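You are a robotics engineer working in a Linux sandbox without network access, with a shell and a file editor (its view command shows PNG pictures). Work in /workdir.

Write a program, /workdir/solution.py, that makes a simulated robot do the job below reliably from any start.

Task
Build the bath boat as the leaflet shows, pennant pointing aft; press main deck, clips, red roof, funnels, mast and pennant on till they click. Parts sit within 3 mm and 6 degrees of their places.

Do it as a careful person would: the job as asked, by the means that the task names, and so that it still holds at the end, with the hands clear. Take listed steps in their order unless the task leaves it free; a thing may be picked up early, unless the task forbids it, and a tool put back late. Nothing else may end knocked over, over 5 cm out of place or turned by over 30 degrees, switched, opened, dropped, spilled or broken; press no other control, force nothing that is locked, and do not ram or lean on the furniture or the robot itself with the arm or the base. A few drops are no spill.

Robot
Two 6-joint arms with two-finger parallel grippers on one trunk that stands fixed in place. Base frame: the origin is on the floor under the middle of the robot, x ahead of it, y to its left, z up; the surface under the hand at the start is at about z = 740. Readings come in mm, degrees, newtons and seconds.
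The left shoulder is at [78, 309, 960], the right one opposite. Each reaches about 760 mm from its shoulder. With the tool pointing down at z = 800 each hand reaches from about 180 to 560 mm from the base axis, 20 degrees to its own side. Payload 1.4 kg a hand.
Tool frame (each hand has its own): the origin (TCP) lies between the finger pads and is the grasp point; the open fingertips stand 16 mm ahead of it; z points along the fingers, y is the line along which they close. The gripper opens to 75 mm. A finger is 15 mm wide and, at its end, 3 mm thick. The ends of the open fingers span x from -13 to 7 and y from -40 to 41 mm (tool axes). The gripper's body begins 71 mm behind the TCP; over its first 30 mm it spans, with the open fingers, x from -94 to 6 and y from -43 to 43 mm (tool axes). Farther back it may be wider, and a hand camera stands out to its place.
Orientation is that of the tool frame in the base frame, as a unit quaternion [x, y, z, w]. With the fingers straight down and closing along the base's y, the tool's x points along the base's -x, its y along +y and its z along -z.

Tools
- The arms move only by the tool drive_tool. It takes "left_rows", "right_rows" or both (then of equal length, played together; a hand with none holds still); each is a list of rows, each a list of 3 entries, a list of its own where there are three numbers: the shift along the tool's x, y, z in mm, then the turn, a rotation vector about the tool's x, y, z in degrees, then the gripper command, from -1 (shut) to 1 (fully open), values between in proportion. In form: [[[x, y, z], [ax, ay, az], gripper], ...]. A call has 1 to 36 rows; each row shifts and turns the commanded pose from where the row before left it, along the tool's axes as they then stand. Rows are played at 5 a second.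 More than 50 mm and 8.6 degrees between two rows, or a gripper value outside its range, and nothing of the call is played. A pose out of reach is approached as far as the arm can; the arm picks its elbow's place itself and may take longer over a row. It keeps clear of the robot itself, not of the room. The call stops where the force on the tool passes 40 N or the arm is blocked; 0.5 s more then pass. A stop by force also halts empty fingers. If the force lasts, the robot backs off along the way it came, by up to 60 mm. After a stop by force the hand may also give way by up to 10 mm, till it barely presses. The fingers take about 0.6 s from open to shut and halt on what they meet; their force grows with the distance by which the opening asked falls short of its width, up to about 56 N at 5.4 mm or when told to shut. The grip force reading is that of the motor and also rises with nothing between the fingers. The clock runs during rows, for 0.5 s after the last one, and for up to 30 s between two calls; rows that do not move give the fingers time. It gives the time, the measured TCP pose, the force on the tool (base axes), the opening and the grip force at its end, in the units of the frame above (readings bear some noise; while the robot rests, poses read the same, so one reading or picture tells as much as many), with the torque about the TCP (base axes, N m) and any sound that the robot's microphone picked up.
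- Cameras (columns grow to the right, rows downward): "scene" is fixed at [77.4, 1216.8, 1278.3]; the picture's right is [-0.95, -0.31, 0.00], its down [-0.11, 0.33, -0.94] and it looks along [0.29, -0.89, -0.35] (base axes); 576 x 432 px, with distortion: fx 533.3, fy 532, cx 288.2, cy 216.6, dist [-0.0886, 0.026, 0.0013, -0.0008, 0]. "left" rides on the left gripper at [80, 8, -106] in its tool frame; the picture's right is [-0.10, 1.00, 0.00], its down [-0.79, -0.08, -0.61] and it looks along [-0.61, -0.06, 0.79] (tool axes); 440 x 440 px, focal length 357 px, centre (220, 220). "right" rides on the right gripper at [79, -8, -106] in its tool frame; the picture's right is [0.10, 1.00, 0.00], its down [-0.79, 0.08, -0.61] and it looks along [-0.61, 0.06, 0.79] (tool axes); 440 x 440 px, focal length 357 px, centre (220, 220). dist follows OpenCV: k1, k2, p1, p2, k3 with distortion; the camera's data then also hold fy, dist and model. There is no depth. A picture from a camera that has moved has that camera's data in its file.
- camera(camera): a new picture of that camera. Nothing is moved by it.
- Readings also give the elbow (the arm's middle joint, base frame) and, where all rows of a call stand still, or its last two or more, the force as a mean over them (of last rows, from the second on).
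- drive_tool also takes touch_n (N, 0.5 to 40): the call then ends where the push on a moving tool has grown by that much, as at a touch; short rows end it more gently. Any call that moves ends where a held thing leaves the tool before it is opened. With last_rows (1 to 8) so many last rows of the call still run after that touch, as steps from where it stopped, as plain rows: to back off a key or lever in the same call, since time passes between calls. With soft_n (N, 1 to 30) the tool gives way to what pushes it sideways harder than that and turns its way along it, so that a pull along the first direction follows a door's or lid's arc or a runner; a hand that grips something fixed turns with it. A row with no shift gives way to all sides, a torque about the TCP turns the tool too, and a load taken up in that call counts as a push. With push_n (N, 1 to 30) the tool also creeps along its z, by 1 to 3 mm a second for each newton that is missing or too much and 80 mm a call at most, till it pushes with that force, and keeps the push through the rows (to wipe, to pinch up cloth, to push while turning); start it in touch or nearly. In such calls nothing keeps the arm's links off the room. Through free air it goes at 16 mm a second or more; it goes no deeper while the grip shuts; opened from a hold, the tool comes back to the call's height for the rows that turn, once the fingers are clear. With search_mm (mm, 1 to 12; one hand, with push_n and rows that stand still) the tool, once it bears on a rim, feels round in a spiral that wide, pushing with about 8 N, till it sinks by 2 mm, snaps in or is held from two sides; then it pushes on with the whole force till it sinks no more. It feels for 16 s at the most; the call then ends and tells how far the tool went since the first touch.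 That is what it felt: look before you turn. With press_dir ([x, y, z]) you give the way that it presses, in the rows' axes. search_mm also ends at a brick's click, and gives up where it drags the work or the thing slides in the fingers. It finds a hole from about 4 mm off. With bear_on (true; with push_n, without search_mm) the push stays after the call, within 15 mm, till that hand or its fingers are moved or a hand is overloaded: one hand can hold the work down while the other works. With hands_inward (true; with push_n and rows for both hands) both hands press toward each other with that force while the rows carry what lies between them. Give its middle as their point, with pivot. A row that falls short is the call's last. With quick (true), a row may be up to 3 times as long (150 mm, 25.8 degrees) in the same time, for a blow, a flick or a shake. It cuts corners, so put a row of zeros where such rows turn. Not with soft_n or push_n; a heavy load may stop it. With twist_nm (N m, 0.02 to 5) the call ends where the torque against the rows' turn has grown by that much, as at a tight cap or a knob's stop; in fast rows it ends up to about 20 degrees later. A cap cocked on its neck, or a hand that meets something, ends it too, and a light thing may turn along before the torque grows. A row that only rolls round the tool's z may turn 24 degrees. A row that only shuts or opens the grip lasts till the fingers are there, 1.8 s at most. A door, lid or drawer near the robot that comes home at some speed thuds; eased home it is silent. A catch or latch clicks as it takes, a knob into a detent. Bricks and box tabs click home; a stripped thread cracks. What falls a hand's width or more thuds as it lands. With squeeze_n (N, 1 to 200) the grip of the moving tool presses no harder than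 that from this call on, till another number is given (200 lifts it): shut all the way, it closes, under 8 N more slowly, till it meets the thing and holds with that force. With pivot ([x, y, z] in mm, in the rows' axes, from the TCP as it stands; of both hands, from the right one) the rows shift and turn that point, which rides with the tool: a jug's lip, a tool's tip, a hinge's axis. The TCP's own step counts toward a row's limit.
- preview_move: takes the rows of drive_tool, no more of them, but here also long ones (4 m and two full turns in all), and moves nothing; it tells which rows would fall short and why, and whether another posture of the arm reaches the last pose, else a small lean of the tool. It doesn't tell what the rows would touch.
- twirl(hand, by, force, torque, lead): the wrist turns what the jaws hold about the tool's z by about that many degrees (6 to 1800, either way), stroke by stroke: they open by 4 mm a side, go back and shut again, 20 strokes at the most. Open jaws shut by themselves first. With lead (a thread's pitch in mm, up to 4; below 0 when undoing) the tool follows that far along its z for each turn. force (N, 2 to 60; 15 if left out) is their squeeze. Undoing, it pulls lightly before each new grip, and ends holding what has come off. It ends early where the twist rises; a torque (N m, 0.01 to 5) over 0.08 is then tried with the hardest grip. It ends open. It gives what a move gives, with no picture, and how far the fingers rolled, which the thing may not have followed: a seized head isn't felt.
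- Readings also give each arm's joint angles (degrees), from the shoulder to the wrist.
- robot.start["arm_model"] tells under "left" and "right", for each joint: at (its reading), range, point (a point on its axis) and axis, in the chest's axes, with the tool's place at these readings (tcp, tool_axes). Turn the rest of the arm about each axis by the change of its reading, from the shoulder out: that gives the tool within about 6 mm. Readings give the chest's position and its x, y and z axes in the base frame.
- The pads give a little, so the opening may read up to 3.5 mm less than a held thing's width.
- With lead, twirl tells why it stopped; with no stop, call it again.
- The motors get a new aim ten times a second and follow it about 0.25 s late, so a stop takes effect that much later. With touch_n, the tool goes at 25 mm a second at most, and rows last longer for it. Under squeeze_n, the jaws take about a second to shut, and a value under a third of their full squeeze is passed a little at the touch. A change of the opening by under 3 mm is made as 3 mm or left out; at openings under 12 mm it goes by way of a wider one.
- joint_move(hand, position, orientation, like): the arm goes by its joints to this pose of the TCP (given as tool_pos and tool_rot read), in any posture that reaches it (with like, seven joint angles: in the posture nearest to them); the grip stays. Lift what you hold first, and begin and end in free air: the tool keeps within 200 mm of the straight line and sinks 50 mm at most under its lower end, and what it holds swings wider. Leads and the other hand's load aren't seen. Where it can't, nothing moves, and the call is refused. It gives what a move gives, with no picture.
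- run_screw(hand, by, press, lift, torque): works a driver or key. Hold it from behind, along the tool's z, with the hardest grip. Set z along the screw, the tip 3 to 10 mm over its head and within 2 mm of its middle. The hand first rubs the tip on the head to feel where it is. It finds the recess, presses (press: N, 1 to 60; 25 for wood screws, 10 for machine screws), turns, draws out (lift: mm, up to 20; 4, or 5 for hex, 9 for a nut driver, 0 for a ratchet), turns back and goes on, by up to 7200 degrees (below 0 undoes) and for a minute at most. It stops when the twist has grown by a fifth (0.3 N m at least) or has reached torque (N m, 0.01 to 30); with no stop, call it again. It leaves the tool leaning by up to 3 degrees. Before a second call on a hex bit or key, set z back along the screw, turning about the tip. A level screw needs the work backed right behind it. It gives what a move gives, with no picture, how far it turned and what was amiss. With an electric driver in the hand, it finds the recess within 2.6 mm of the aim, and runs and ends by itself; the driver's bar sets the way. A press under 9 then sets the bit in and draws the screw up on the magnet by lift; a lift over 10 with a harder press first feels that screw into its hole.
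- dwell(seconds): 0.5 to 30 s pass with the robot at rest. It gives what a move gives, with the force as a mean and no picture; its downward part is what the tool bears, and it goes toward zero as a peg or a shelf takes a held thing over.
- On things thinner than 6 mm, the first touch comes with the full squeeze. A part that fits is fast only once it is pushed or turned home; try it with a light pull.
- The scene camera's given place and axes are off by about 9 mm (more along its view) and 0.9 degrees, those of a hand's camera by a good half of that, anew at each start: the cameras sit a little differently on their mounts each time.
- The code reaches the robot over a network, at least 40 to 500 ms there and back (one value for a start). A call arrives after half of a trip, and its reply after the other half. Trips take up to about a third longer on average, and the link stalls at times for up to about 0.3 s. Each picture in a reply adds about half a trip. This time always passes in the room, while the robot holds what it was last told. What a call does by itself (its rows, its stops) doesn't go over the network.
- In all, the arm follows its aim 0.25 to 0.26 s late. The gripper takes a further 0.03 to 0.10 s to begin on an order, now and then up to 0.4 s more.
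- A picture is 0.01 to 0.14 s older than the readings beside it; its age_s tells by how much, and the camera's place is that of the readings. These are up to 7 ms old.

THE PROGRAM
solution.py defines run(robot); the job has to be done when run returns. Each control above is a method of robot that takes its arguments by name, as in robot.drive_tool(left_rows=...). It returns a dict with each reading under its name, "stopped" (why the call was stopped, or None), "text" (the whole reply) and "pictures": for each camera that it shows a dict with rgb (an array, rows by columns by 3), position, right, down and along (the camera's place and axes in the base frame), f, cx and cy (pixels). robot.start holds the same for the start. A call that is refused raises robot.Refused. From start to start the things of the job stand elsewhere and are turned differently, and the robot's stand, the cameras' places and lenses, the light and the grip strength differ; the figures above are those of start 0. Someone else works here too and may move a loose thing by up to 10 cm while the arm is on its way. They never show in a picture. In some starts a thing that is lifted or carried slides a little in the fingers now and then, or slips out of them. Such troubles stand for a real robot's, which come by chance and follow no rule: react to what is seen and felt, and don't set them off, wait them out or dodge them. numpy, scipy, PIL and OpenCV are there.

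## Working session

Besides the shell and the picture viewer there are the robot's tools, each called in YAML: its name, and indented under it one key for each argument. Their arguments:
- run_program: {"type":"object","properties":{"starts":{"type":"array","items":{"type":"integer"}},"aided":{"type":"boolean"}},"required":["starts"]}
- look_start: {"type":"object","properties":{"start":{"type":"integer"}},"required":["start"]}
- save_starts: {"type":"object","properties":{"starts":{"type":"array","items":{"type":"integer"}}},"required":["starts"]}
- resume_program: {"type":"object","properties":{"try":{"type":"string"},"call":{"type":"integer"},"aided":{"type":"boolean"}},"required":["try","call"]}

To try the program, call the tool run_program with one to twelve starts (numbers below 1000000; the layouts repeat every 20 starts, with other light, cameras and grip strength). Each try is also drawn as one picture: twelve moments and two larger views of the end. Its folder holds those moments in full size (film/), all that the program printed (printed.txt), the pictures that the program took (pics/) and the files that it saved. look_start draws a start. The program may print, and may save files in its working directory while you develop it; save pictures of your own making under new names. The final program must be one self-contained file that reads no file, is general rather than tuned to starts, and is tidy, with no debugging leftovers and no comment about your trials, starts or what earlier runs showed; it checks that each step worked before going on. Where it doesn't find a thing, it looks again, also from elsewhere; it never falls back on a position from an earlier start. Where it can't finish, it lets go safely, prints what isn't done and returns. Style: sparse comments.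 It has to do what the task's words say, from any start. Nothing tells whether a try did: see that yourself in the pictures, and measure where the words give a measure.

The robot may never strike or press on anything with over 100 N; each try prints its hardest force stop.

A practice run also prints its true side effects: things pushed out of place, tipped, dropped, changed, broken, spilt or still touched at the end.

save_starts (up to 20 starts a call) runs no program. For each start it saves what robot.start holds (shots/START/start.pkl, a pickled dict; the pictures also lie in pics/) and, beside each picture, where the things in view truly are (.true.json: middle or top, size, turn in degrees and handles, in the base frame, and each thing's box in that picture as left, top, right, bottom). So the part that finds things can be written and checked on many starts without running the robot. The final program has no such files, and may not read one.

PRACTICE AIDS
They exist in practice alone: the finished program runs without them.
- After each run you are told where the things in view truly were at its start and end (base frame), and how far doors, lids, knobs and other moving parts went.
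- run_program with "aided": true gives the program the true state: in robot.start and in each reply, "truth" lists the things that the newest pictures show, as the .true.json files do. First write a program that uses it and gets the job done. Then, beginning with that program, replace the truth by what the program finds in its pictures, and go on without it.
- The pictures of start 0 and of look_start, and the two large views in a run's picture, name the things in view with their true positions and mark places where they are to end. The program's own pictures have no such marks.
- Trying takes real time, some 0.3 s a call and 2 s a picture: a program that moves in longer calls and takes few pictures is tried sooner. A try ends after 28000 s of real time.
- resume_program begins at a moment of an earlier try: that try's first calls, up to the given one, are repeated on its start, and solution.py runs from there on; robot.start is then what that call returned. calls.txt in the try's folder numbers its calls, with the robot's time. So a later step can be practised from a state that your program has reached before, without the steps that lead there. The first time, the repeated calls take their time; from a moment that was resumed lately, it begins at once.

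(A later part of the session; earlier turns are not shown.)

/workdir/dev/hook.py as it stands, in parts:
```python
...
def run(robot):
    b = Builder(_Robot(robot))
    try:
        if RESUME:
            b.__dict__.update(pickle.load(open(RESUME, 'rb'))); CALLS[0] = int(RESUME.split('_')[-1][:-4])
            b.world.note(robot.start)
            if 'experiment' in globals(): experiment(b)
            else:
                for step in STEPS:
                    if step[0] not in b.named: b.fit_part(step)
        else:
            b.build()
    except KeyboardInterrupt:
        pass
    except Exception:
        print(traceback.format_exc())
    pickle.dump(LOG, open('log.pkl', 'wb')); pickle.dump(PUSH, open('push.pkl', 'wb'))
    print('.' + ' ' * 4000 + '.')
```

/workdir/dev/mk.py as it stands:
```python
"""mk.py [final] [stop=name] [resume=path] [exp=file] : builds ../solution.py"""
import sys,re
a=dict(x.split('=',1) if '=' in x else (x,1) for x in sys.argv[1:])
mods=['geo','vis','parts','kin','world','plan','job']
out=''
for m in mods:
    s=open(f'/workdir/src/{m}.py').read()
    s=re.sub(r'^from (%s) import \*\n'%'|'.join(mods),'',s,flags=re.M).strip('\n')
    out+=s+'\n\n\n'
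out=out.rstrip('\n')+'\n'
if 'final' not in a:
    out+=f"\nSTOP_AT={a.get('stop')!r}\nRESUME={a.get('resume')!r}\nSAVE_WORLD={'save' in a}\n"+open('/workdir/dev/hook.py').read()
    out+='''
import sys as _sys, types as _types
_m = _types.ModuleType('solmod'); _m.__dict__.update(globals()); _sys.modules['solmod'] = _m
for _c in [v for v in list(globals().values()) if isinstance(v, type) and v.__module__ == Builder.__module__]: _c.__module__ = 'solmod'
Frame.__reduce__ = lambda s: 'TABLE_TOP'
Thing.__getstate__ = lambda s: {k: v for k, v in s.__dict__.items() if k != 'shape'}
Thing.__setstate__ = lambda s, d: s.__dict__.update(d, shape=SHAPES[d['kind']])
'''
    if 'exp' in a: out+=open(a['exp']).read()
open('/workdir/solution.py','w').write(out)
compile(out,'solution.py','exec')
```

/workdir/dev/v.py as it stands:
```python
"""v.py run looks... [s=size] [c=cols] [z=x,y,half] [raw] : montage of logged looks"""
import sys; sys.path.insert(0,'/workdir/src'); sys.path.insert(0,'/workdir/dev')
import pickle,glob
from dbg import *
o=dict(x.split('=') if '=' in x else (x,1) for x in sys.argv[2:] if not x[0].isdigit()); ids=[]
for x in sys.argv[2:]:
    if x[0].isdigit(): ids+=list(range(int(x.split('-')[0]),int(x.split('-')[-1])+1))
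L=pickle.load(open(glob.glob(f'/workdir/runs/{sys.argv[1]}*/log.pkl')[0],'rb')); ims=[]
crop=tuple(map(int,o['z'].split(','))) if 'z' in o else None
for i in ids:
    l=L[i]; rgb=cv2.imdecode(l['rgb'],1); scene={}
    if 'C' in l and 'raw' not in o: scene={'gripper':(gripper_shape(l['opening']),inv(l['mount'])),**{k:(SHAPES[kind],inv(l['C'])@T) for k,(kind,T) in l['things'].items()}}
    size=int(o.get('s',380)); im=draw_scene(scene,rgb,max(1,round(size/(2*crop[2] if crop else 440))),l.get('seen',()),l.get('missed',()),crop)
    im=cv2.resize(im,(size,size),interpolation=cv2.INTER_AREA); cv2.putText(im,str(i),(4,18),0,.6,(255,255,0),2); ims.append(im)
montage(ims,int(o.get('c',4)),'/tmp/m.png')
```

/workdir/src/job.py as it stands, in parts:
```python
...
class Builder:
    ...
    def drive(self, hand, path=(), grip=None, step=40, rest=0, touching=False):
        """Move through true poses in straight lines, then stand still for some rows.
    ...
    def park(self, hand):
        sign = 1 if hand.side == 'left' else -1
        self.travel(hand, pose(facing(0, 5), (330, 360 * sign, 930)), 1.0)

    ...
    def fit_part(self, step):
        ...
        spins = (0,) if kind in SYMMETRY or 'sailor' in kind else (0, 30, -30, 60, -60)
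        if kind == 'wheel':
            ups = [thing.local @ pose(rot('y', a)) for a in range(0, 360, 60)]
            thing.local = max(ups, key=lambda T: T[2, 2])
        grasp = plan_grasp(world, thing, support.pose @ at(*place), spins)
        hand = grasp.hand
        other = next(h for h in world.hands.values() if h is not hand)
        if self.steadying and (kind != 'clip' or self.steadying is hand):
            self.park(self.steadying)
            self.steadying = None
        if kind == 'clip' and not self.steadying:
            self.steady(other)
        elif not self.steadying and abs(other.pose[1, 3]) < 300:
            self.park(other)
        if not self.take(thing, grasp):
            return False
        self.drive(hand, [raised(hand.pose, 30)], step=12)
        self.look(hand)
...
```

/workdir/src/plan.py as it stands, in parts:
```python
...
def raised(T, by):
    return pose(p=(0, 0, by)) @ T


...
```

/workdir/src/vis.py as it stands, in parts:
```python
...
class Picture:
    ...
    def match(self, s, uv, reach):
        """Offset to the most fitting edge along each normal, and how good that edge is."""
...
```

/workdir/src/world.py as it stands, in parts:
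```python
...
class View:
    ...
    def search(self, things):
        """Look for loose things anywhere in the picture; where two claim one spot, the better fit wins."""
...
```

run_program:
  starts: [0]

```text
start 0: the program ran to its end; ended at 307 s after 285 calls; force stops 0; side effects: bb deck is still touched; picture: runs/012_start0/film.png
truly, at the start (base frame, mm): boat hull middle [522.0, 53.0, 762.0], turned -91.0 degrees; ballast weight middle [423.0, 450.0, 755.0], turned -90.0 degrees; clockwork motor middle [423.0, 365.0, 757.0], turned -90.0 degrees; paddle wheel middle [450.0, 272.0, 775.0], turned -90.0 degrees; saloon cabin middle [500.0, 450.0, 760.0], turned -90.0 degrees; sun deck middle [645.0, -170.0, 757.0], turned -90.0 degrees; wheelhouse middle [645.0, -265.0, 758.0], turned -90.0 degrees; life ring middle [570.0, -340.0, 749.0], turned -90.0 degrees; funnel crown middle [495.0, -150.0, 752.0], turned -90.0 degrees; funnel crown middle [495.0, -210.0, 752.0], turned -90.0 degrees; blue sailor middle [423.0, -330.0, 767.0], turned -90.0 degrees; green sailor middle [423.0, -160.0, 767.0], turned -90.0 degrees; orange sailor middle [423.0, -245.0, 767.0], turned -90.0 degrees; boat deck middle [627.0, 363.0, 755.0], turned -90.0 degrees; axle clip middle [530.0, 385.0, 756.0], turned -90.0 degrees; axle clip middle [530.0, 325.0, 756.0], turned -90.0 degrees
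truly, at the end (base frame, mm): boat hull middle [649.0, -115.0, 789.0], turned -89.0 degrees; paddle wheel middle [650.0, 12.0, 784.0], turned -92.0 degrees; saloon cabin middle [364.0, 27.0, 755.0], turned -52.0 degrees; wheelhouse middle [645.0, -265.0, 758.0], turned -90.0 degrees; funnel crown middle [495.0, -150.0, 752.0], turned -90.0 degrees; blue sailor middle [423.0, -330.0, 767.0], turned -90.0 degrees; green sailor middle [423.0, -160.0, 767.0], turned -90.0 degrees; orange sailor middle [423.0, -245.0, 767.0], turned -90.0 degrees; boat deck middle [652.0, -134.0, 813.0], turned -89.0 degrees; axle clip middle [691.0, 14.0, 792.0], turned -89.0 degrees; axle clip middle [612.0, 14.0, 804.0], turned -89.0 degrees; wheelhouse roof middle [645.0, -340.0, 751.0], turned -90.0 degrees; funnel middle [591.0, -139.0, 759.0], turned -97.0 degrees; funnel tray middle [535.0, -245.0, 747.0], turned -90.0 degrees; boat leaflet middle [787.0, 60.0, 873.0], turned -90.0 degrees; deck tray middle [526.0, 321.0, 763.0], turned -87.0 degrees
                                                                                                                                                                                                                                                                                                                                                                                                                                                                                                                                                                                                                                                                                                                                                                                                                                                                                                                                                                                                                                                                                                                                                                                                                                                                                                                                                                                             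                                                                                                                                                                                                                                                                                                                                                                                                                                                                                                                                                                                                                                                                                                                                                                                                                                                                                                                                                                                                                                                                                                                                                                                                     .
```

```bash
cd /workdir; grep -v '^$' runs/012_start0/printed.txt | sed -n '/===== port clip/,$p' | grep -Ev ' e\[ ?-?[01]\.[0-9]? .*o2[45]\.[0-9] +rel.* (8|9|10)\.[0-9]? ' | cut -c1-190 | head -120
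```

```text
===== port clip call 187 t 198.9
   grasp clip 5 left yaw 0 pitch 10 spin 0 at [  0.    3.5  10. ] gap 1.4 thing [ 530.3  387.4  746.6] -89.9
 188  r d[ -2.2 296.1 -94.5] e[-0.7  1.9  0.5] F[-2 -1  0] o75.1    
 189 LOOK#57 r hull:53 deck:56 MISS[]   0.2s
 190  r d[  3.9  -3.  -28. ] e[ 0.6  0.4  1.2] F[ 0  1  2] o0.0    
 191  r d[-0.2 -0.8 -2.4] e[ 0.3 -0.5 -0.2] F[ 0  0  1] o0.0    
 192  r d[-0.1 -0.5 -8.8] e[ 0.4 -0.9  8. ] F[-1 -1 19] o0.0 T   
 193  l d[209.1 239.3 -21.2] e[ 0.5 -0.9  1.2] F[-7 -1  0] o75.1    
 194 LOOK#58 l cabin:85 clip:74 clip:78 MISS[]   0.1s
 195  l d[ -1.9   0.3 -20.7] e[-1.1  0.7  1.2] F[-1  0  2] o38.9    
 196  l d[  0.   -1.7 -26.4] e[-1.1 -1.  -0.2] F[ 0  0  1] o38.9    
 197 LOOK#59 l cabin:91 clip:75 clip:67 MISS[]   0.2s
 198  l d[ 0.5  0.8 -1. ] e[-0.2  0.2 -0.9] F[-4  0  0] o38.9    
 199  l d[ 1.  -0.   0.1] e F[-4 -1  1] o24.9    
 200  l d[ 0.1 -0.4 27.6] e[ 0.1 -0.4 -2.4] F[ 1  0 -3] o24.9    
 201 LOOK#60 l clip:85 cabin:89 clip:75 MISS[] slip[-0.2  0.  -0.1  0.2 -1.2 -0.1]  0.1s
 202  l d[-163.7 -245.2   29.3] e[-1.  -2.6  3.3] F[ 2  1  1] o24.9  rel [ 2.9 -1.1 28.3  0.3 -0.7 -0.2]  
 203 LOOK#61 l clip:42 hull:74 deck:49 wheel:76 MISS[] slip[-0.1  0.  -0.   0.   0.1 -0. ] rel [ 3.5 -1.1 28.3  0.2 -0.7 -0.3] 0.2s
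 204  l d[  2.3   4.4 -16.5] e[ 1.2  1.2  0.8] F[ 0  1  1] o24.9  rel [-1.2  1.  11.8 -0.2  0.2  0.2]  
 205 LOOK#62 l hull:70 deck:47 wheel:82 MISS['clip 5'] slip[ 0. -0. -0.  0.  0.  0.] rel [-0.3  0.9 11.8 -0.2  0.2  0.1] 0.2s
 211  l d[-0.4  0.6 -7.1] e[-0.4  0.6  1.4] F[ 0  0  1] o24.9 T rel [ 0.2  0.1  2.4 -0.2  0.2  0.2]  
 212  l d[-0.   0.1 -1.6] e[-0.4  0.7  3.8] F[ 2 -1 10] o24.9 T rel [ 0.1  0.1  0.8 -0.1  0.2  0.2]  
 213 LOOK#63 l clip:49 hull:69 deck:46 wheel:79 MISS[] slip[-0.2 -0.   0.1 -0.   0.5 -0. ] rel [-0.2  1.   1.3 -0.5  0.2  0.3] 0.2s
 214  l d[-0.5 -0.6 -1. ] e[-0.5  0.3  6.2] F[  1   0  16] o24.9 T rel [ 0.4  0.4  0.2 -0.5  0.2  0.1]  
 215  l d[ 0.3  0.4 -0.9] e[-0.2  0.7  8.3] F[-2  2 22] o24.9 T rel [ 0.   0.6 -0.7 -0.6  0.2  0.1]  
 216  l d[-0.5  0.1 -1.1] e[-0.7  0.8 10.2] F[-2  2 26] o24.9 T rel [-0.1  0.  -1.8 -0.8  0.2  0. ]  {'heard': 'snap'}
 217  l d[ 0.5 -1.   2.6] e[-0.2 -0.2  1.3] F[ 2  1  2] o24.9 T rel [ 0.9  0.7  0.8 -0.3  0.2  0. ]  
 218 LOOK#64 l clip:51 hull:68 deck:46 wheel:78 MISS[] slip[-0.3 -0.   0.  -0.   0.5 -0. ] rel [-0.1  1.1  0.6 -0.8  0.3  0.2] 0.2s
 219  l d[-0.4  0.2 -0.3] e F[-1  2  1] o38.9 T   
 220  l d[-0.3 -1.4 42.9] e[-0.3 -1.4 -2.1] F[ 0  0 -2] o38.9    
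 221  l d[ 0.5  0.4  0.4] e F[ 1  0  0] o74.8    
 222 LOOK#65 l hull:74 deck:45 wheel:79 clip:80 clip:59 MISS[]   0.2s
   PLACED port clip [-0.1  0.3  0.7 -0.2 -0.  -0. ] hull [ 327.2   17.   740.4] -89.9
===== starboard clip call 222 t 236.7
   grasp clip 6 left yaw 0 pitch 10 spin 0 at [  0.   0.  10.] gap 1.5 thing [ 530.4  327.3  746.7] -89.6
 223  l d[159.5 184.5 -24. ] e[ 0.6  1.6  1. ] F[-8  0  0] o74.8    
 224 LOOK#66 l cabin:59 clip:79 MISS[]   0.1s
 225  l d[ -2.4  -1.8 -19. ] e[-1.5  0.3  2.3] F[ 0  0  0] o38.9    
 226  l d[  2.8  -1.  -27.5] e[ 1.3 -0.6 -0.2] F[-1  1  1] o38.9    
 227 LOOK#67 l clip:71 MISS[]   0.1s
 228  l d[-1.3 -1.4 -1.4] e[-0.3 -1.5 -1.5] F[-6  0  1] o38.9    
 229  l d[ 0.3  0.5  0.2] e[ 0.4 -0.5 -0.9] F[-2  0  1] o38.9    
 230  l d[-0.6 -0.5  0.2] e[-0.3 -1.2 -0.7] F[ 2  0  0] o38.9    
 231  l d[-0.2  0.6  0.5] e[-0.3 -0.5 -0.3] F[ 1  0 -1] o38.9    
 232  l d[ 0.8  1.6  1.4] e[ 0.5  1.   0.9] F[ 7  1 -2] o38.9    
 233  l d[-0.1 -0.3 -0.4] e F[ 1  0  0] o24.9    
 234  l d[-0.7  0.8 29.2] e[-0.7  0.8 -0.8] F[ 2  0 -2] o24.9    
 235 LOOK#68 l clip:81 MISS[] slip[-0.  -0.1 -0.1  0.1 -0.7 -0. ]  0.1s
 236  l d[-243.  -185.4   27.2] e[-0.8 -1.7  3.1] F[ 0  0  1] o24.9  rel [ 1.7 -1.  28.1 -0.  -0.  -0.3]  
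 237 LOOK#69 l hull:61 deck:57 wheel:56 clip:75 MISS['clip 6'] slip[-0.  0.  0.  0.  0. -0.] rel [ 1.6 -0.9 28.1 -0.  -0.  -0.3] 0.2s
 238  l d[  0.4   2.4 -16.2] e[-0.4  0.7  0.9] F[ 0  0  2] o24.9  rel [-0.7 -0.5 11.9 -0.  -0.1 -0.1]  
 239 LOOK#70 l hull:61 deck:55 wheel:50 clip:76 MISS['clip 6'] slip[-0.  0.  0.  0.  0.  0.] rel [-0.  -0.9 11.8 -0.1 -0.1 -0.2] 0.2s
 245  l d[-0.4  0.  -7.3] e[-0.4  0.   0.7] F[ 0  0  2] o24.9 T rel [ 0.2 -0.2  1.7 -0.  -0.2 -0.2]  
 246  l d[-0.   0.4 -1.1] e[-0.4  0.5  3.6] F[-2  1 14] o24.9 T rel [-0.2 -0.2  0.6 -0.  -0.2 -0.2]  
 247 LOOK#71 l hull:56 deck:53 wheel:50 MISS['clip 6'] slip[-0.  0.  0.  0.  0.  0.] rel [-0.   0.9  1.   0.1 -0.3 -0.1] 0.2s
 248  l d[-0.8 -0.2 -0.7] e[-0.3  0.1  6.3] F[-2  2 22] o24.9 T rel [ 0.1  0.2  0.3  0.2 -0.3 -0.2]  
 249  l d[-1.3  0.7 -2.3] e[-1.6  0.8  6.9] F[  0   2  27] o24.9 T rel [-0.7 -1.3 -2.1 -0.2 -0.  -0.1]  {'heard': 'snap'}
 250  l d[ 1.8 -0.7  2.6] e[ 0.2  0.1  1. ] F[ 3 -2  3] o24.9 T rel [ 0.2  0.7  0.5  0.4 -0.5  0. ]  
 251 LOOK#72 l hull:53 deck:58 MISS['clip 6'] slip[-0.  0.  0.  0.  0.  0.] rel [ 0.1  0.6  0.6  0.4 -0.5  0. ] 0.2s
 252  l d[-1.2  1.4  0.5] e F[-2  2  0] o38.9 T   
 253  l d[  0.6   1.6  46.2] e[ 0.6  1.6  1.2] F[-3  2 -1] o38.9    
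 254  l d[ 0.1 -0.1  0.4] e F[ 0 -1 -1] o74.8    
 255 LOOK#73 l hull:63 deck:55 clip:47 clip:73 MISS['wheel 4']   0.2s
   PLACED starboard clip [-0.1  0.4  1.5 -0.1  0.  -0. ] hull [ 327.9   17.6  740.4] -89.7
===== cabin call 255 t 268.6
   grasp cabin 7 left yaw -90 pitch 0 spin 0 at [  0.   0.  13.] gap 2.5 thing [ 499.9  452.4  744.5] -89.8
 256  r d[   6.  -295.6  135.3] e[ 2.6 -5.   0.7] F[ 3  0 -6] o14.5    
 257  l d[213. 303. -32.] e[-2.2 -1.4 -1.8] F[-5 -2  0] o74.8    
 258 LOOK#74 l cabin:97 MISS[]   0.1s
 259  l d[  1.1   1.1 -17.8] e[-0.5  0.   0.9] F[ 0 -1  0] o62.9    
 260  l d[  1.4   1.6 -26.9] e[ 0.9  1.6 -1. ] F[-1 -1  2] o62.9    
 261 LOOK#75 l cabin:88 MISS[]   0.1s
 262  l d[-2.8 -0.8 -1. ] e[-1.7 -0.9 -1.4] F[ 4  0 -1] o62.9    
 263  l d[ 0.8  1.   1.1] e[-0.1  0.3 -0. ] F[-1 -1 -2] o62.9    
 264  l d[ 0.3 -0.2  0.4] e F[ 0  0  0] o47.6    
 265  l d[-0.9  0.4 29.7] e[-0.9  0.4 -0.3] F[ 1  0 -2] o47.6    
 266 LOOK#76 l cabin:96 MISS[] slip[-0.2 -0.1 -0.3  0.1  0.  -0.3]  0.1s
 267  l d[-169.1 -422.2   40.2] e[ 2.2  1.6  0.8] F[ 3 -4 -3] o47.6  rel [-1.7  2.  34.8 -0.   0.1  0.1]  
 268 LOOK#77 l cabin:85 MISS[] slip[ 0.  -0.1 -0.1  0.1  0.1  0.1] rel [-1.7  1.9 34.9 -0.1  0.1  0. ] 0.2s
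 269  l d[ -1.9  -2.6 -13.4] e[ 0.3 -0.9  1.5] F[-1  1  1] o47.6  rel [ 0.8  0.1 21.5 -0.1  0.1 -0.1]  
 270 LOOK#78 l cabin:86 MISS[] slip[ 0. -0. -0.  0.  0.  0.] rel [ 0.8  0.1 21.5 -0.1  0.2 -0.1] 0.2s
 271  l d[-0.1 -0.1 -2.4] e[ 0.1 -0.7 -0.1] F[ 0  1  3] o47.6  rel [ 0.9 -0.  19.1 -0.1  0.2 -0.1]  
 272  l d[-1.   1.  -2.1] e[-0.9  0.4 -1.5] F[ 2 -3  0] o47.6  rel [ 0.  -1.  17.  -0.1 -0.1 -0.1]  
 273  l d[ 0.5  0.3  1.2] e[-0.1  0.3  0.4] F[-2  2 -1] o47.6  rel [-0.3 -0.5 18.2 -0.  -0.1 -0. ]  
 274  l d[ 0.6  0.9 -6.6] e[ 0.6  0.9  1.6] F[ 0  0  1] o47.6 T rel [-1.2  0.1 11.6 -0.  -0.2 -0. ]  
 275  l d[  0.1  -0.6 -11.4] e[ 0.6  0.4  3.2] F[ 0  1  1] o47.6 T rel [-0.6  0.3  0.2 -0.  -0.2 -0. ]  
 276 LOOK#79 l cabin:84 MISS[] slip[ 0.   0.  -0.1  0.  -0.1  0. ] rel [-0.6  0.3  0.3 -0.1 -0.3 -0. ] 0.2s
 277  l d[-1.2  0.9  0.4] e[-0.6  1.3  1.1] F[ 2 -2 -1] o47.6 T rel [-1.6 -0.9  0.7 -0.1 -0.1 -0. ]  
 278 LOOK#80 l cabin:81 MISS[] slip[-0.  -0.  -0.  -0.   0.1  0. ] rel [-1.6 -0.9  0.7 -0.1 -0.1 -0. ] 0.2s
 279  l d[ 0.5 -0.6  0.6] e F[ 2 -1 -1] o62.6 T   
 280  l d[  0.6   0.5  44.7] e[ 0.6  0.5 -0.3] F[ 1  0 -2] o62.6    
 281  l d[ 0.1 -0.1 -0. ] e F[-1  0 -1] o74.8    
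 282 LOOK#81 l  MISS[]   0.2s
   PLACED cabin [ 0.  0. -0.  0.  0.  0.] hull [ 327.9   17.5  740.4] -89.7
===== sun deck call 282 t 299.5
   grasp sun deck 8 right yaw 0 pitch 35 spin 0 at [ 20.   0.  15.] gap 2.8 thing [ 646.7 -168.4  744.5] -89.9
 283  l d[   1.5  331.2   79.3] e[-0.4  0.8  3.4] F[ 4  0  0] o74.8    
 284  r d[318.5 192.9 -96.5] e[ 12.1  16.3  16.1] F[-3 -1  4] o67.0    
 285 LOOK#82 r  MISS['sun deck 8']   0.1s
===== life ring call 285 t 306.8
Traceback (most recent call last):
  File "solution.py", line 1276, in run
    b.build()
    ~~~~~~~^^
  File "solution.py", line 1187, in build
    self.fit_part(step)
    ~~~~~~~~~~~~~^^^^^^
  File "solution.py", line 1255, in fit_part
    r = _fit(self, step, *a, **kw)
  File "solution.py", line 1119, in fit_part
    world, support = self.world, self.named[base]
                                 ~~~~~~~~~~^^^^^^
KeyError: 'sun deck'
.                                                                                                                                                                                             
```

View /workdir/runs/012_start0/film.png

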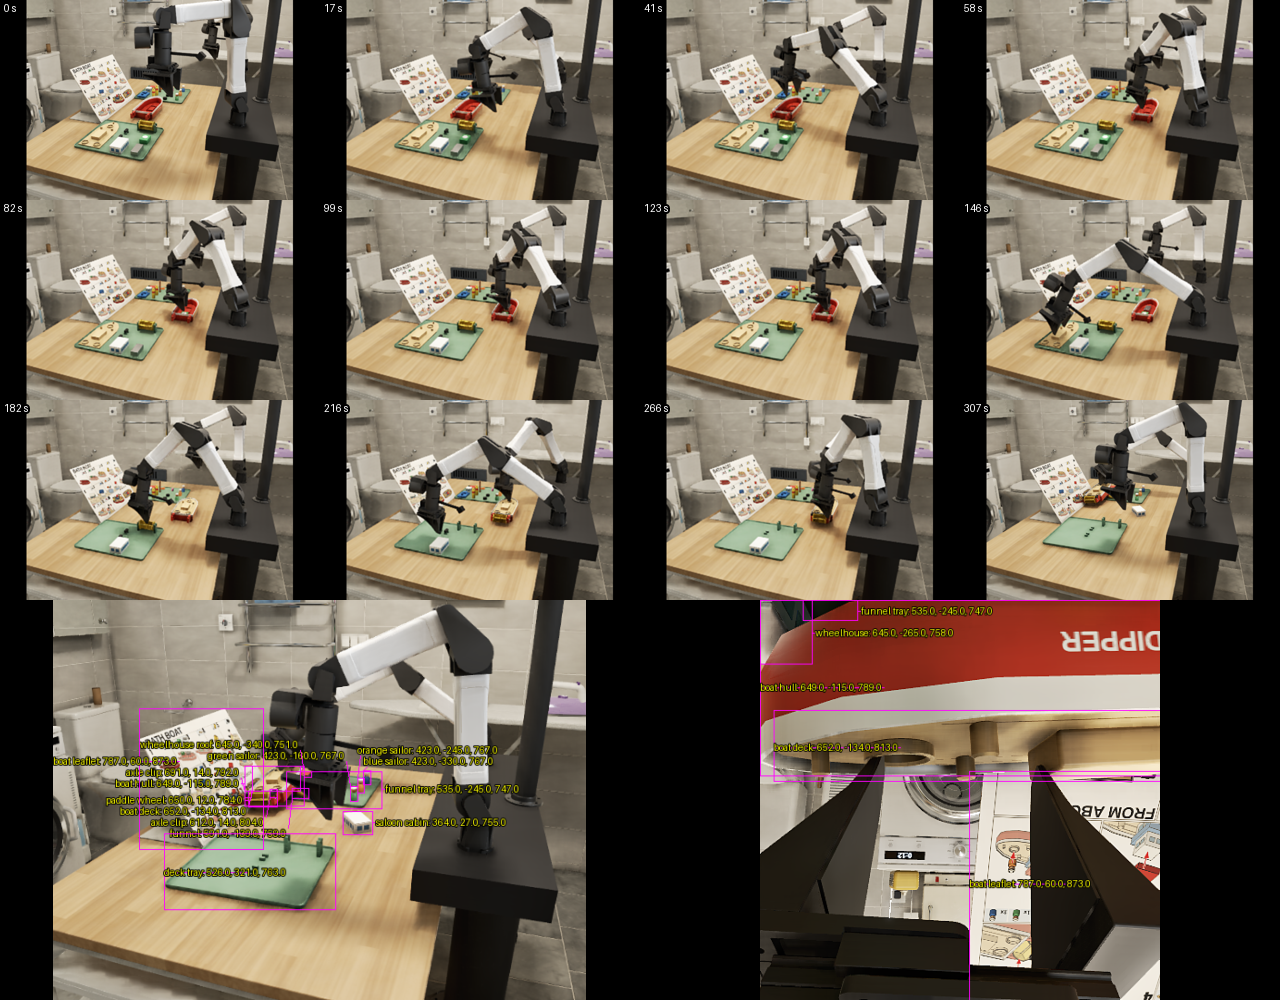

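```bash
cd /workdir; python3 - <<'EOF'
p='src/job.py'; s=open(p).read()
s=s.replace("""            self.park(self.steadying)
""","""            self.drive(self.steadying, [raised(self.steadying.pose, 35)], step=12)
            self.park(self.steadying)
""")
open(p,'w').write(s)
p='dev/hook.py'; s=open(p).read()
s=s.replace("print('.' + ' ' * 4000 + '.')","print('\\n' * 3000 + 'named', len(b.named))")
open(p,'w').write(s)
EOF
python3 dev/mk.py resume=/workdir/runs/012_start0/ck_255.pkl
```

```text
(no output)
```

resume_program:
  try: "012_start0"
  call: 255

```text
start 0: the program ran to its end; ended at 564 s after 274 calls; force stops 0; side effects: none; picture: runs/013_start0/film.png
truly, at the start (base frame, mm): boat hull middle [522.0, 53.0, 762.0], turned -91.0 degrees; ballast weight middle [423.0, 450.0, 755.0], turned -90.0 degrees; clockwork motor middle [423.0, 365.0, 757.0], turned -90.0 degrees; paddle wheel middle [450.0, 272.0, 775.0], turned -90.0 degrees; saloon cabin middle [500.0, 450.0, 760.0], turned -90.0 degrees; sun deck middle [645.0, -170.0, 757.0], turned -90.0 degrees; wheelhouse middle [645.0, -265.0, 758.0], turned -90.0 degrees; life ring middle [570.0, -340.0, 749.0], turned -90.0 degrees; funnel crown middle [495.0, -150.0, 752.0], turned -90.0 degrees; funnel crown middle [495.0, -210.0, 752.0], turned -90.0 degrees; blue sailor middle [423.0, -330.0, 767.0], turned -90.0 degrees; green sailor middle [423.0, -160.0, 767.0], turned -90.0 degrees; orange sailor middle [423.0, -245.0, 767.0], turned -90.0 degrees; boat deck middle [627.0, 363.0, 755.0], turned -90.0 degrees; axle clip middle [530.0, 385.0, 756.0], turned -90.0 degrees; axle clip middle [530.0, 325.0, 756.0], turned -90.0 degrees
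truly, at the end (base frame, mm): boat hull middle [328.0, 17.0, 762.0], turned -90.0 degrees; paddle wheel middle [329.0, 145.0, 770.0], turned -90.0 degrees; saloon cabin middle [329.0, 28.0, 794.0], turned -90.0 degrees; sun deck middle [329.0, 28.0, 816.0], turned -90.0 degrees; wheelhouse middle [330.0, 8.0, 829.0], turned -90.0 degrees; blue sailor middle [300.0, 94.0, 801.0], turned -94.0 degrees; green sailor middle [357.0, 94.0, 801.0], turned -90.0 degrees; orange sailor middle [329.0, -70.0, 801.0], turned -90.0 degrees; boat deck middle [328.0, -4.0, 785.0], turned -90.0 degrees; axle clip middle [368.0, 145.0, 784.0], turned -89.0 degrees; axle clip middle [288.0, 145.0, 784.0], turned -90.0 degrees; wheelhouse roof middle [330.0, 8.0, 843.0], turned -90.0 degrees; funnel middle [301.0, -37.0, 812.0], turned -89.0 degrees; funnel middle [357.0, -37.0, 812.0], turned -94.0 degrees; deck tray middle [524.0, 308.0, 763.0], turned -86.0 degrees; funnel tray middle [535.0, -245.0, 747.0], turned -90.0 degrees





















































































































































































































































































































































































































































































































































































































































































































































































































































































































































































































































































































































































































































































































































































































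





































































































































































































































































































































































































































































































































































































































































































































































































































































































































































































































































































































































named 16
```

```bash
cd /workdir; cat > dev/p.py <<'EOF'
"""p.py run [from-pattern] [to-pattern] [all]: compact view of a printed log"""
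import sys,glob,re
f=glob.glob(f'/workdir/runs/{sys.argv[1]}*/printed.txt')[0]; a=sys.argv[2:]; full='all' in a; a=[x for x in a if x!='all']
on=not a
for l in open(f):
    l=l.rstrip()
    if not on and re.search(a[0],l): on=True
    elif on and len(a)>1 and re.search(a[1],l): break
    if not on or not l: continue
    if not full and re.match(r' *\d+  [lr] d',l) and ' T ' not in l+' ' and 'heard' not in l and 'stopped' not in l: continue
    print(re.sub(r'\[ ','[',re.sub(r' +',' ',l)).replace('MISS[] ','')[:230])
EOF
python3 dev/p.py 013; grep -A12 -i 'deck tray' shots/0/pics/*.true.json | tr -d ' \n' | cut -c1-600
```

```text
===== cabin call 255 t 268.6
 grasp cabin 7 left yaw -90 pitch 0 spin 0 at [0. 0. 13.] gap 2.5 thing [499.9 452.4 744.5] -89.8
 259 LOOK#0 l cabin:96 0.1s
 262 LOOK#1 l cabin:86 0.1s
 265 LOOK#2 l cabin:95 slip[0. -0.1 0.2 0.3 0.1 -0.2] 0.1s
 267 LOOK#3 l cabin:81 hull:79 slip[-0.1 -0. 0.1 0. -0. 0. ] rel [-1.5 1.4 28.8 -0. 0.4 0.2] 0.2s
 269 LOOK#4 l cabin:81 hull:81 slip[-0. -0. 0. 0. 0. 0.] rel [-0.4 1. 21.4 0.1 0.1 0.1] 0.2s
 273 l d[0.4 0.7 -3.8] e[0.4 0.7 4.4] F[0 -2 7] o47.6 T rel [-0.4 0.3 14.4 0.1 0. 0. ]
 275 LOOK#5 l cabin:78 hull:70 slip[0. 0. -0.1 0. -0.1 0. ] rel [-1.7 -0.3 16.5 -0.1 0.1 0. ] 0.2s
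 281 l d[0.2 -0. -4.6] e[0.2 -0. 4.2] F[2 0 10] o47.6 T rel [-0.1 0. 14.2 0.1 -0.1 -0. ]
 283 LOOK#6 l cabin:79 hull:85 slip[0. -0. 0. 0. -0. -0.] rel [-1. 0.1 16.3 0. 0. 0. ] 0.2s
 286 l d[-0.5 0.3 -3.8] e[-0.5 0.3 4.3] F[2 -2 7] o47.6 T rel [-0.6 -0.2 14.3 0.1 -0. 0.1]
 288 LOOK#7 l cabin:82 hull:87 slip[-0. -0. 0. 0. -0. 0.] rel [-0.6 -0.1 19.4 0.1 -0. 0.1] 0.2s
 293 l d[-0.4 0.3 -4.4] e[-0.4 0.3 3.7] F[0 0 10] o47.6 T rel [0. 0.2 13.8 0.1 -0. 0.2]
 294 l d[-1.2 3.4 -8.1] e[-1.6 3.7 8.7] F[1 0 18] o48.1 T rel [-3.8 -0.9 5.7 0.1 0.8 0.1]
 295 LOOK#8 l hull:91 slip[0. 0. -0. 0. 0. 0.] rel [-3.6 -0.1 6.9 0.2 0.7 0.2] 0.2s
 296 l d[-0.2 0.2 -0.2] e[-1.1 3.8 7.1] F[3 -2 16] o47.6 T rel [-3.7 -0.3 6.7 0.3 0.7 0.2]
 297 LOOK#9 l hull:92 slip[0. 0. -0. 0. 0. 0.] rel [-3.9 -0.2 6.8 0.3 0.7 0.3] 0.2s
 298 l d[-0.1 -1.9 -7.5] e F[-2 2 1] o62.6 T
 301 LOOK#10 l hull:81 cabin:51 0.2s
 PLACED cabin [0.3 0.5 2.7 -0.1 -0.1 0.5] hull [326.9 15.8 740.6] -89.7
===== sun deck call 301 t 314.9
 grasp sun deck 8 right yaw 0 pitch 35 spin 0 at [20. 0. 15.] gap 2.8 thing [646.8 -168.5 744.5] -89.9
 304 LOOK#11 r sun:83 wheel:62 funne:63 funne:81 0.2s
 307 LOOK#12 r funne:58 sun:65 wheel:50 0.2s
 310 LOOK#13 r sun:71 funne:64 funne:58 wheel:57 slip[0.3 0.1 0.5 0.6 0.2 0.3] 0.2s
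 312 LOOK#14 r sun:57 hull:86 deck:66 funne:85 crown:83 funne:92 slip[-0. 0. 0. 0. 0.3 -0. ] rel [1.1 -2.8 24.2 -0.4 -0.1 0.4] 0.2s
 314 LOOK#15 r sun:61 hull:87 deck:69 funne:84 crown:85 funne:92 clip:45 slip[0. 0. -0. -0.1 0.1 -0. ] rel [0.4 -1.2 13.1 -0.5 -0. 0.1] 0.2s
 317 r d[-0.2 -0.6 -5.5] e[-0.2 -0.6 2.2] F[0 1 3] o26.1 T rel [0.8 -0.3 4.3 -0.1 0.3 -0. ]
 318 r d[0.8 1.1 -5.2] e[0.6 0.4 2.1] F[0 1 3] o26.1 T rel [-0.3 0.7 -0.8 0. 0.3 -0. ]
 319 LOOK#16 r sun:63 hull:87 deck:60 funne:83 crown:85 funne:97 clip:57 slip[0. -0. 0. 0.1 0.1 0. ] rel [0.1 0.2 -1.5 -0.2 0.2 -0.2] 0.2s
 320 r d[0.4 -0.2 0.5] e[0.7 -0.1 -0.5] F[1 2 -1] o26.1 T rel [0.3 0.7 -0.9 -0.1 0.2 -0.2]
 321 LOOK#17 r sun:65 hull:83 deck:61 funne:82 crown:84 funne:99 clip:66 slip[0. -0. 0. 0. 0. 0.] rel [0.4 0.2 -1.3 -0.2 0.2 -0.2] 0.2s
 322 r d[-0.9 -0.1 0.4] e F[0 -1 0] o40.9 T
 325 LOOK#18 r hull:90 deck:68 sun:71 funne:85 funne:89 crown:86 clip:57 green:92 0.2s
 PLACED sun deck [0.2 -0.3 -1.6 0.2 -0.1 -0.1] hull [328.7 17.1 740.8] -89.3
===== life ring call 325 t 342.4
 grasp life ring 9 right yaw 94 pitch 5 spin 0 at [0. 0. 2.8] gap 2.0 thing [573.6 -338.6 744.7] -85.8
 327 LOOK#19 r MISS['wheelhouse 10', 'pennant 18', 'roof 11', 'mast 15', 'crown 19', 'orange sailor 12', 'funnel 16', 'life ring 9', 'crown 20'] 0.3s
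===== wheelhouse call 327 t 348.1
 grasp wheelhouse 10 right yaw 0 pitch 30 spin 0 at [0. 0. 12.] gap 3.0 thing [648.2 -263.1 744.4] -90.0
 329 LOOK#20 r roof:66 wheel:58 life:74 orang:65 mast:53 funne:75 funne:54 penna:74 crown:91 blue:84 crown:91 0.2s
 332 LOOK#21 r roof:73 MISS['mast 15'] 0.2s
 336 LOOK#22 r wheel:70 roof:83 slip[-0.4 -0. -0.1 0.2 -0.1 -0.1] 0.1s
 338 LOOK#23 r wheel:78 hull:88 deck:66 sun:63 funne:83 crown:85 funne:94 slip[-0.4 0.1 0. 0. -0.6 -0. ] rel [0. 2.6 25. 0.6 -0.3 0.5] 0.2s
 340 LOOK#24 r wheel:77 hull:89 deck:64 sun:60 funne:84 funne:89 crown:86 clip:54 slip[0. 0. 0.2 -0.1 0.2 -0.1] rel [2.5 -0.3 16.8 0. -0.1 -0.1] 0.2s
 346 r d[-0.6 0.2 -7.3] e[-0.6 0.2 0.5] F[1 0 1] o34.8 T rel [-1. -1. 4.5 -0.1 -0.1 -0.2]
 347 r d[1.5 0.3 -4.5] e[0.9 0.6 3. ] F[0 0 5] o34.8 T rel [-1.4 0.7 0.1 0.3 0.1 -0.3]
 348 LOOK#25 r wheel:74 hull:88 deck:64 funne:80 crown:84 funne:98 clip:58 slip[0.1 0. 0.1 -0. 0.2 -0. ] rel [-1.1 1.4 0.2 0.1 0.1 -0.3] 0.2s
 349 r d[-0.5 0.2 0.8] e[1.1 0.6 1.5] F[0 1 1] o34.8 T rel [-1.3 0.9 0.9 0.1 -0. -0.3]
 350 LOOK#26 r wheel:77 hull:86 deck:65 funne:80 crown:83 funne:96 clip:62 slip[-0. 0. 0.1 -0.1 0.1 -0. ] rel [-0.8 1. 0.4 -0. -0. -0.3] 0.2s
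 351 r d[-0.3 -0.2 -0.5] e F[-1 -2 0] o49.6 T
 354 LOOK#27 r hull:91 deck:62 sun:47 wheel:83 funne:85 funne:93 crown:86 green:96 0.2s
 PLACED wheelhouse [-0.4 0.3 0.7 0.4 -0.1 -0.1] hull [328.9 17.7 740.9] -89.4
===== roof call 354 t 375.6
 grasp roof 11 right yaw 1 pitch 30 spin 0 at [0. 0. 3.5] gap 1.0 thing [649.5 -338.1 744.4] -89.4
 356 LOOK#28 r roof:95 0.1s
 359 LOOK#29 r life:79 roof:76 0.1s
 363 LOOK#30 r roof:82 life:73 slip[-0.3 0. 0. 0. 0.4 0. ] 0.1s
 365 LOOK#31 r roof:78 hull:89 deck:64 sun:52 cabin:57 wheel:82 funne:86 funne:91 crown:87 slip[-0.2 0. 0.1 -0. -0.1 0.1] rel [-2. -0.1 25.4 -0.3 0.1 0.3] 0.2s
 367 LOOK#32 r roof:72 hull:90 deck:65 sun:53 wheel:75 funne:85 funne:91 crown:84 slip[-0. 0. 0.1 0.1 0.1 0. ] rel [-0.2 -0.8 15.9 -0.2 0.2 -0.1] 0.2s
 373 r d[-0.3 0.1 -6.7] e[-0.3 0.1 0.9] F[0 2 3] o41.5 T rel [-0.3 0.2 2.9 -0.1 0.3 -0.3]
 374 r d[0.9 -0.6 -1.1] e[0.6 -0.5 4.7] F[0 2 9] o41.5 T rel [0.3 1.2 1.8 0.1 0.4 -0.1]
 375 LOOK#33 r roof:84 hull:90 deck:64 sun:48 wheel:69 funne:82 funne:96 crown:86 clip:43 slip[-0.1 -0. 0.2 0. 0. -0. ] rel [-0.4 1.1 2.4 0.2 0.4 0. ] 0.2s
 376 r d[2.2 0.6 -0.9] e[2.5 0.7 7.6] F[-3 -4 12] o41.5 T rel [-0.8 3.5 1.6 0.9 0.1 -0.2]
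 377 r d[-0.1 -0.1 -0.9] e[2.4 0.6 9.7] F[-5 -2 18] o41.5 T rel [-0.6 3.4 0.7 0.9 -0.2 -0.2]
 378 r d[-0.2 -0. -1.4] e[2.3 0.6 11.3] F[-6 -5 22] o41.5 T rel [-0.6 3.2 -0.7 0.9 -0.3 -0.2] {'heard': 'snap'}
 379 r d[0.4 -0.1 2.6] e[2.6 0.5 2.4] F[-2 -2 2] o41.5 T rel [-0.5 3.5 1.8 0.6 -0. -0.3]
 380 LOOK#34 r roof:76 hull:89 deck:67 funne:86 funne:96 crown:85 clip:51 slip[0.2 -0. 0.2 -0. 0.4 0.1] rel [-0.7 2.8 1.3 0.2 -0. -0.3] 0.2s
 381 r d[-0.6 -1.3 -1.3] e F[-1 -1 0] o56.5 T
 384 LOOK#35 r hull:91 deck:61 sun:43 roof:43 funne:90 funne:84 green:69 crown:86 0.2s
 PLACED roof [-0.6 -0.4 -0. 0.1 0.1 -0.2] hull [329.5 17.7 740.9] -89.5
===== orange sailor call 384 t 408.6
 grasp orange sailor 12 right yaw -29 pitch 0 spin 0 at [0. 0. 9.] gap 4.5 thing [426.2 -244.1 744.3] -89.5
 386 LOOK#36 r green:65 blue:51 orang:68 funne:74 crown:87 crown:80 penna:78 0.2s
 389 LOOK#37 r blue:46 orang:62 green:77 crown:80 0.2s
 392 LOOK#38 r orang:62 funne:90 blue:64 green:58 crown:82 penna:84 crown:81 funne:56 slip[0. 0.1 0.1 0.3 -0.1 -0. ] 0.2s
 394 LOOK#39 r orang:59 hull:86 deck:49 slip[-0.1 0.1 0.1 -0.1 0. -0. ] rel [-2.7 -0.3 26.3 -0.1 0.3 0.8] 0.2s
 396 LOOK#40 r orang:54 hull:72 deck:48 slip[-0. -0. 0.1 0.1 0.1 0. ] rel [1.8 -1.6 8. 0. -0.2 0.1] 0.2s
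 401 r d[-0.1 0.3 -6.6] e[-0.1 0.3 0.6] F[-2 -1 2] o20.3 T rel [-0.5 -0.3 -0.9 -0.1 -0.1 -0.1]
 402 r d[-0.3 0.1 -0.3] e[-0.4 0.4 1.8] F[2 0 5] o20.3 T rel [-0.6 -0.6 -1.2 -0. 0. -0. ]
 403 LOOK#41 r orang:46 hull:68 deck:42 slip[0. -0. 0. -0. 0. -0.] rel [-0.7 0.3 -0.1 0.1 0.1 0.1] 0.2s
 404 r d[0.8 -1.2 0.2] e[1.2 -0.6 0.6] F[-3 -1 1] o20.3 T rel [0.6 1. 0.1 -0.2 -0.1 0. ]
 405 LOOK#42 r orang:49 hull:66 deck:49 slip[0.1 -0. -0.1 -0. 0.1 -0. ] rel [-0.2 0.6 -0.1 -0.2 0. 0.2] 0.2s
 406 r d[-1.1 -0.3 -1.3] e F[1 0 0] o36.5 T
 409 LOOK#43 r hull:84 deck:45 orang:71 green:60 crown:88 0.2s
 PLACED orange sailor [-0.4 0. 0.1 0. -0.2 0. ] hull [330.7 17.2 741. ] -90.0
===== green sailor call 409 t 433.7
 grasp green sailor 13 right yaw 60 pitch 10 spin 0 at [0. 0. 9.] gap 2.7 thing [426.1 -158.5 744.7] -89.5
 411 LOOK#44 r hull:61 deck:73 crown:66 green:63 funne:83 crown:66 0.2s
 414 LOOK#45 r hull:54 crown:76 MISS['green sailor 13', 'crown 20'] 0.1s
 417 LOOK#46 r hull:58 deck:70 crown:72 funne:90 crown:44 MISS['green sailor 13'] slip[0. -0. 0. 0. 0. 0.] 0.2s
 419 LOOK#47 r hull:71 clip:60 MISS['green sailor 13', 'wheel 4'] slip[0. -0. 0. 0. 0. 0.] rel [-2.7 -1.1 27. 0.1 0.3 -0. ] 0.2s
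 421 LOOK#48 r hull:83 clip:59 MISS['green sailor 13', 'wheel 4'] slip[0. -0. 0. 0. 0. 0.] rel [1. -1.6 4.8 -0.1 -0.4 -0.2] 0.2s
 427 r d[-0.1 -1.1 -6.3] e[-0.1 -1.1 1.8] F[0 0 1] o20.3 T rel [1.2 0.2 0.3 -0. -0.3 -0.2]
 428 r d[-0.2 -0.2 -1.3] e[-0.3 -1.3 2.1] F[0 2 4] o20.9 T rel [1.4 0. -0.9 -0.1 -0.4 -0.2]
 429 LOOK#49 r hull:79 clip:62 MISS['green sailor 13'] slip[0. -0. 0. 0. 0. 0.] rel [1.7 -0.1 -1.1 -0.2 -0.4 -0.3] 0.2s
 430 r d[0.3 0.8 1.4] e[-0. -0.7 0.8] F[-3 -4 1] o20.3 T rel [0.9 0.3 0.3 -0.1 -0.3 -0.3]
 431 LOOK#50 r hull:78 clip:64 MISS['green sailor 13'] slip[0. -0. 0. 0. 0. 0.] rel [1.5 0.1 -0.4 -0.2 -0.4 -0.3] 0.2s
 432 r d[-0.1 0. -0. ] e F[-2 0 0] o36.5 T
 435 LOOK#51 r hull:79 roof:47 green:53 clip:63 clip:59 MISS['wheel 4'] 0.2s
 PLACED green sailor [1. 0.1 -3. -0. 0.4 -0. ] hull [330.6 17.1 741. ] -89.4
===== blue sailor call 435 t 462.8
 grasp blue sailor 14 right yaw 64 pitch 5 spin 0 at [0. 0. 9.] gap 3.5 thing [427.6 -329.6 744.9] -86.3
 437 LOOK#52 r blue:59 penna:60 crown:86 life:83 0.1s
 440 LOOK#53 r penna:53 MISS['blue sailor 14'] 0.1s
 444 LOOK#54 r penna:75 crown:97 MISS['blue sailor 14'] slip[-0. -0. -0. 0. 0. 0.] 0.1s
 446 LOOK#55 r hull:64 green:49 MISS['blue sailor 14'] slip[-0. -0. -0. 0. 0. 0.] rel [-0.9 -4.1 29.2 -0.3 0.3 0.4] 0.2s
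 448 LOOK#56 r hull:71 MISS['green sailor 13', 'blue sailor 14'] slip[-0. -0. -0. 0. 0. 0.] rel [1. 2. 5.6 0.1 -0.2 -0.2] 0.2s
 454 r d[-0.4 -0.3 -5. ] e[-0.4 -0.3 3.5] F[-1 -3 3] o20.3 T rel [0.3 0. 2. 0.1 -0.2 -0.1]
 455 r d[0.3 -0.2 -0.5] e[-0.1 -0.5 4.5] F[-2 -3 5] o20.3 T rel [0.6 0.3 1.5 0. -0.4 -0.2]
 456 LOOK#57 r hull:52 MISS['green sailor 13', 'blue sailor 14'] slip[-0. -0. -0. 0. 0. 0.] rel [1.1 1.5 1.7 0.1 -0.4 -0.3] 0.2s
 457 r d[-0.7 0.5 0.3] e[0.1 -0.3 2.6] F[-2 -4 2] o20.3 T rel [0.5 0.9 2.1 0.2 -0.3 -0.1]
 458 LOOK#58 r hull:56 wheel:48 MISS['green sailor 13', 'blue sailor 14'] slip[-0. -0. -0. 0. 0. 0.] rel [0.4 0.6 2.4 0.2 -0.3 -0.1] 0.2s
 459 r d[-0.9 1.1 -1.5] e F[0 -1 1] o36.5 T
 462 LOOK#59 r hull:72 roof:45 blue:42 clip:44 clip:57 MISS['wheel 4'] 0.2s
 PLACED blue sailor [1. 0.8 -1.9 -0.4 0.3 -0. ] hull [331. 18.5 741.1] -89.0
===== mast call 462 t 492.7
 grasp mast 15 right yaw 10 pitch 20 spin 0 at [0. 0. 32.] gap 7.9 thing [575.7 -273.3 744.5] -79.8
 464 LOOK#60 r funne:70 life:78 funne:67 MISS['mast 15'] 0.1s
===== port funnel call 464 t 497.4
 grasp funnel 16 right yaw 79 pitch 30 spin 0 at [0. 0. 24.] gap 5.7 thing [575.6 -208.3 744.5] -86.3
 466 LOOK#61 r funne:59 hull:42 crown:67 funne:74 crown:86 0.2s
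 469 LOOK#62 r funne:51 funne:74 hull:55 crown:61 crown:64 MISS['mast 15'] 0.2s
 474 LOOK#63 r hull:55 crown:70 funne:61 crown:80 wheel:53 MISS['funnel 16'] slip[0. 0. 0. 0. 0. 0.] 0.2s
 476 LOOK#64 r funne:43 hull:93 orang:57 slip[-0.2 0.2 0. -0.1 -0.3 0.1] rel [-1.4 1.9 28.9 -0.3 0.3 0.8] 0.2s
 478 LOOK#65 r hull:79 orang:55 blue:57 MISS['funnel 16'] slip[0. 0. 0. 0. 0. 0.] rel [1.4 0.1 16.6 -0. -0.1 -0.5] 0.2s
 484 r d[0. 0.3 -7.6] e[0. 0.3 0.6] F[0 -1 1] o18.6 T rel [-1.6 0.6 5.6 0.1 0.2 -0.4]
 485 r d[-0. 0.6 -5.5] e[0. 0.9 3.1] F[-1 -1 5] o18.6 T rel [-2.2 0.7 0.2 0.1 0.3 -0.6]
 486 LOOK#66 r hull:71 orang:52 MISS['funnel 16'] slip[0. 0. 0. 0. 0. 0.] rel [-2.1 1. 0.4 0.1 0.3 -0.6] 0.2s
 487 r d[-0.4 0.1 -1.2] e[-0.2 1. 5.2] F[-4 -5 16] o18.6 T rel [-2.2 0.5 -0.8 0. 0.4 -0.5]
 488 r d[0.1 -0.3 -1.4] e[-0.1 0.7 6.7] F[-4 -4 21] o18.6 T rel [-2. 0.5 -2.2 -0.2 0.5 -0.5] {'heard': 'snap'}
 489 r d[0.1 0.4 2.1] e[-0. 1.1 0.3] F[2 1 0] o18.6 T rel [-2.4 0.8 -0.1 0.1 0.4 -0.5]
 490 LOOK#67 r hull:71 orang:50 blue:44 MISS['funnel 16'] slip[0. 0. 0. 0. 0. 0.] rel [-2. 0.6 -0.7 0.1 0.3 -0.6] 0.2s
 491 r d[-0.3 -0.6 -0.8] e F[0 -1 0] o33.6 T
 494 LOOK#68 r hull:82 funne:59 orang:64 0.2s
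 PLACED port funnel [-0.2 0.2 -0.1 0.2 -0. 0. ] hull [331.5 17.1 741.1] -89.5
===== starboard funnel call 494 t 528.8
 grasp funnel 17 right yaw 46 pitch 25 spin 0 at [0. 0. 24.] gap 5.7 thing [575.5 -147.7 744.2] -89.5
 496 LOOK#69 r funne:64 0.1s
 499 LOOK#70 r funne:57 crown:55 0.1s
 503 LOOK#71 r funne:47 crown:60 slip[-0.4 0.1 -0.2 0.4 0.2 -0.2] 0.1s
 505 LOOK#72 r hull:63 deck:54 wheel:49 orang:62 funne:68 blue:46 clip:42 MISS['funnel 17'] slip[0. 0. 0. 0. 0. 0.] rel [2.6 -2.1 34.4 -0.3 0.3 0.1] 0.2s
 507 LOOK#73 r hull:65 deck:53 orang:58 wheel:53 funne:73 blue:45 MISS['clip 6', 'funnel 17'] slip[0. 0. 0. 0. 0. 0.] rel [-1.3 1.5 12.7 0.1 -0. -0.3] 0.2s
 511 r d[-0. -1.3 -3.3] e[-0. -1.3 5. ] F[-2 -3 12] o19.1 T rel [1.7 -0.2 10. -0. -0.2 -0.4]
 513 LOOK#74 r hull:66 deck:55 wheel:50 orang:51 funne:70 blue:44 clip:42 MISS['funnel 17'] slip[0. 0. 0. 0. 0. 0.] rel [1.4 -0.4 13.3 -0. -0.1 0.2] 0.2s
 518 r d[1.3 1. -7.3] e[1.3 1. 1.1] F[-1 -1 1] o19.1 T rel [-1.6 1.1 6.1 0.1 0.1 0.3]
 519 r d[0.3 0.3 -6.6] e[1.6 1.3 2.5] F[0 -1 9] o19.1 T rel [-2. 1.6 -0.5 0.3 0.2 0.2]
 520 LOOK#75 r hull:64 deck:53 orang:45 funne:67 wheel:51 blue:45 MISS['clip 6', 'funnel 17'] slip[0. 0. 0. 0. 0. 0.] rel [-1.3 1.9 -0.1 0.3 0.2 0.1] 0.2s
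 521 r d[-0.6 0.5 -0.8] e[1.3 1.4 5.1] F[-4 -5 19] o19.1 T rel [-1.7 1.3 -0.9 0.2 0.1 0.1]
 522 r d[-0.2 -0.2 -0.7] e[1.1 1.2 7.3] F[-3 -5 26] o19.1 T rel [-1.6 1.1 -1.6 0.2 0.1 0.1]
 523 r d[-0.9 -0.7 -3.1] e[0.1 0.5 7.3] F[-4 -5 27] o19.1 T rel [-0.8 0.1 -4.7 0.1 -0.1 0.1] {'heard': 'snap'}
 524 r d[1.3 1. 3.8] e[1.5 1.5 -0.4] F[2 1 2] o19.1 T rel [-2. 1.7 -0.8 0.6 0.2 0.2]
 525 LOOK#76 r hull:65 deck:49 orang:44 funne:72 wheel:48 blue:43 MISS['clip 6', 'funnel 17'] slip[0. 0. 0. 0. 0. 0.] rel [-1.3 1.5 -1. 0.6 0.1 0.2] 0.2s
 526 r d[-0.1 0.1 -0.1] e F[-2 0 1] o33.9 T
 529 LOOK#77 r hull:57 deck:47 orang:61 funne:62 green:66 clip:42 clip:66 MISS['funnel 17', 'roof 11'] 0.3s
 PLACED starboard funnel [-0. 0. -0. 0. 0. 0.] hull [331.1 18. 741.1] -89.4
===== pennant call 529 t 564.4
Traceback (most recent call last):
 File "solution.py", line 1275, in run
 if step[0] not in b.named: b.fit_part(step)
 ~~~~~~~~~~^^^^^^
 File "solution.py", line 1256, in fit_part
 r = _fit(self, step, *a, **kw)
 File "solution.py", line 1119, in fit_part
 world, support = self.world, self.named[base]
 ~~~~~~~~~~^^^^^^
KeyError: 'mast'
named 16
```

```bash
cd /workdir; export OMP_NUM_THREADS=1 OPENBLAS_NUM_THREADS=1; python3 dev/v.py 013 5 8 10 15 19 35 40 47 55 60 65 77 s=440 c=4
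```

```text
(no output)
```

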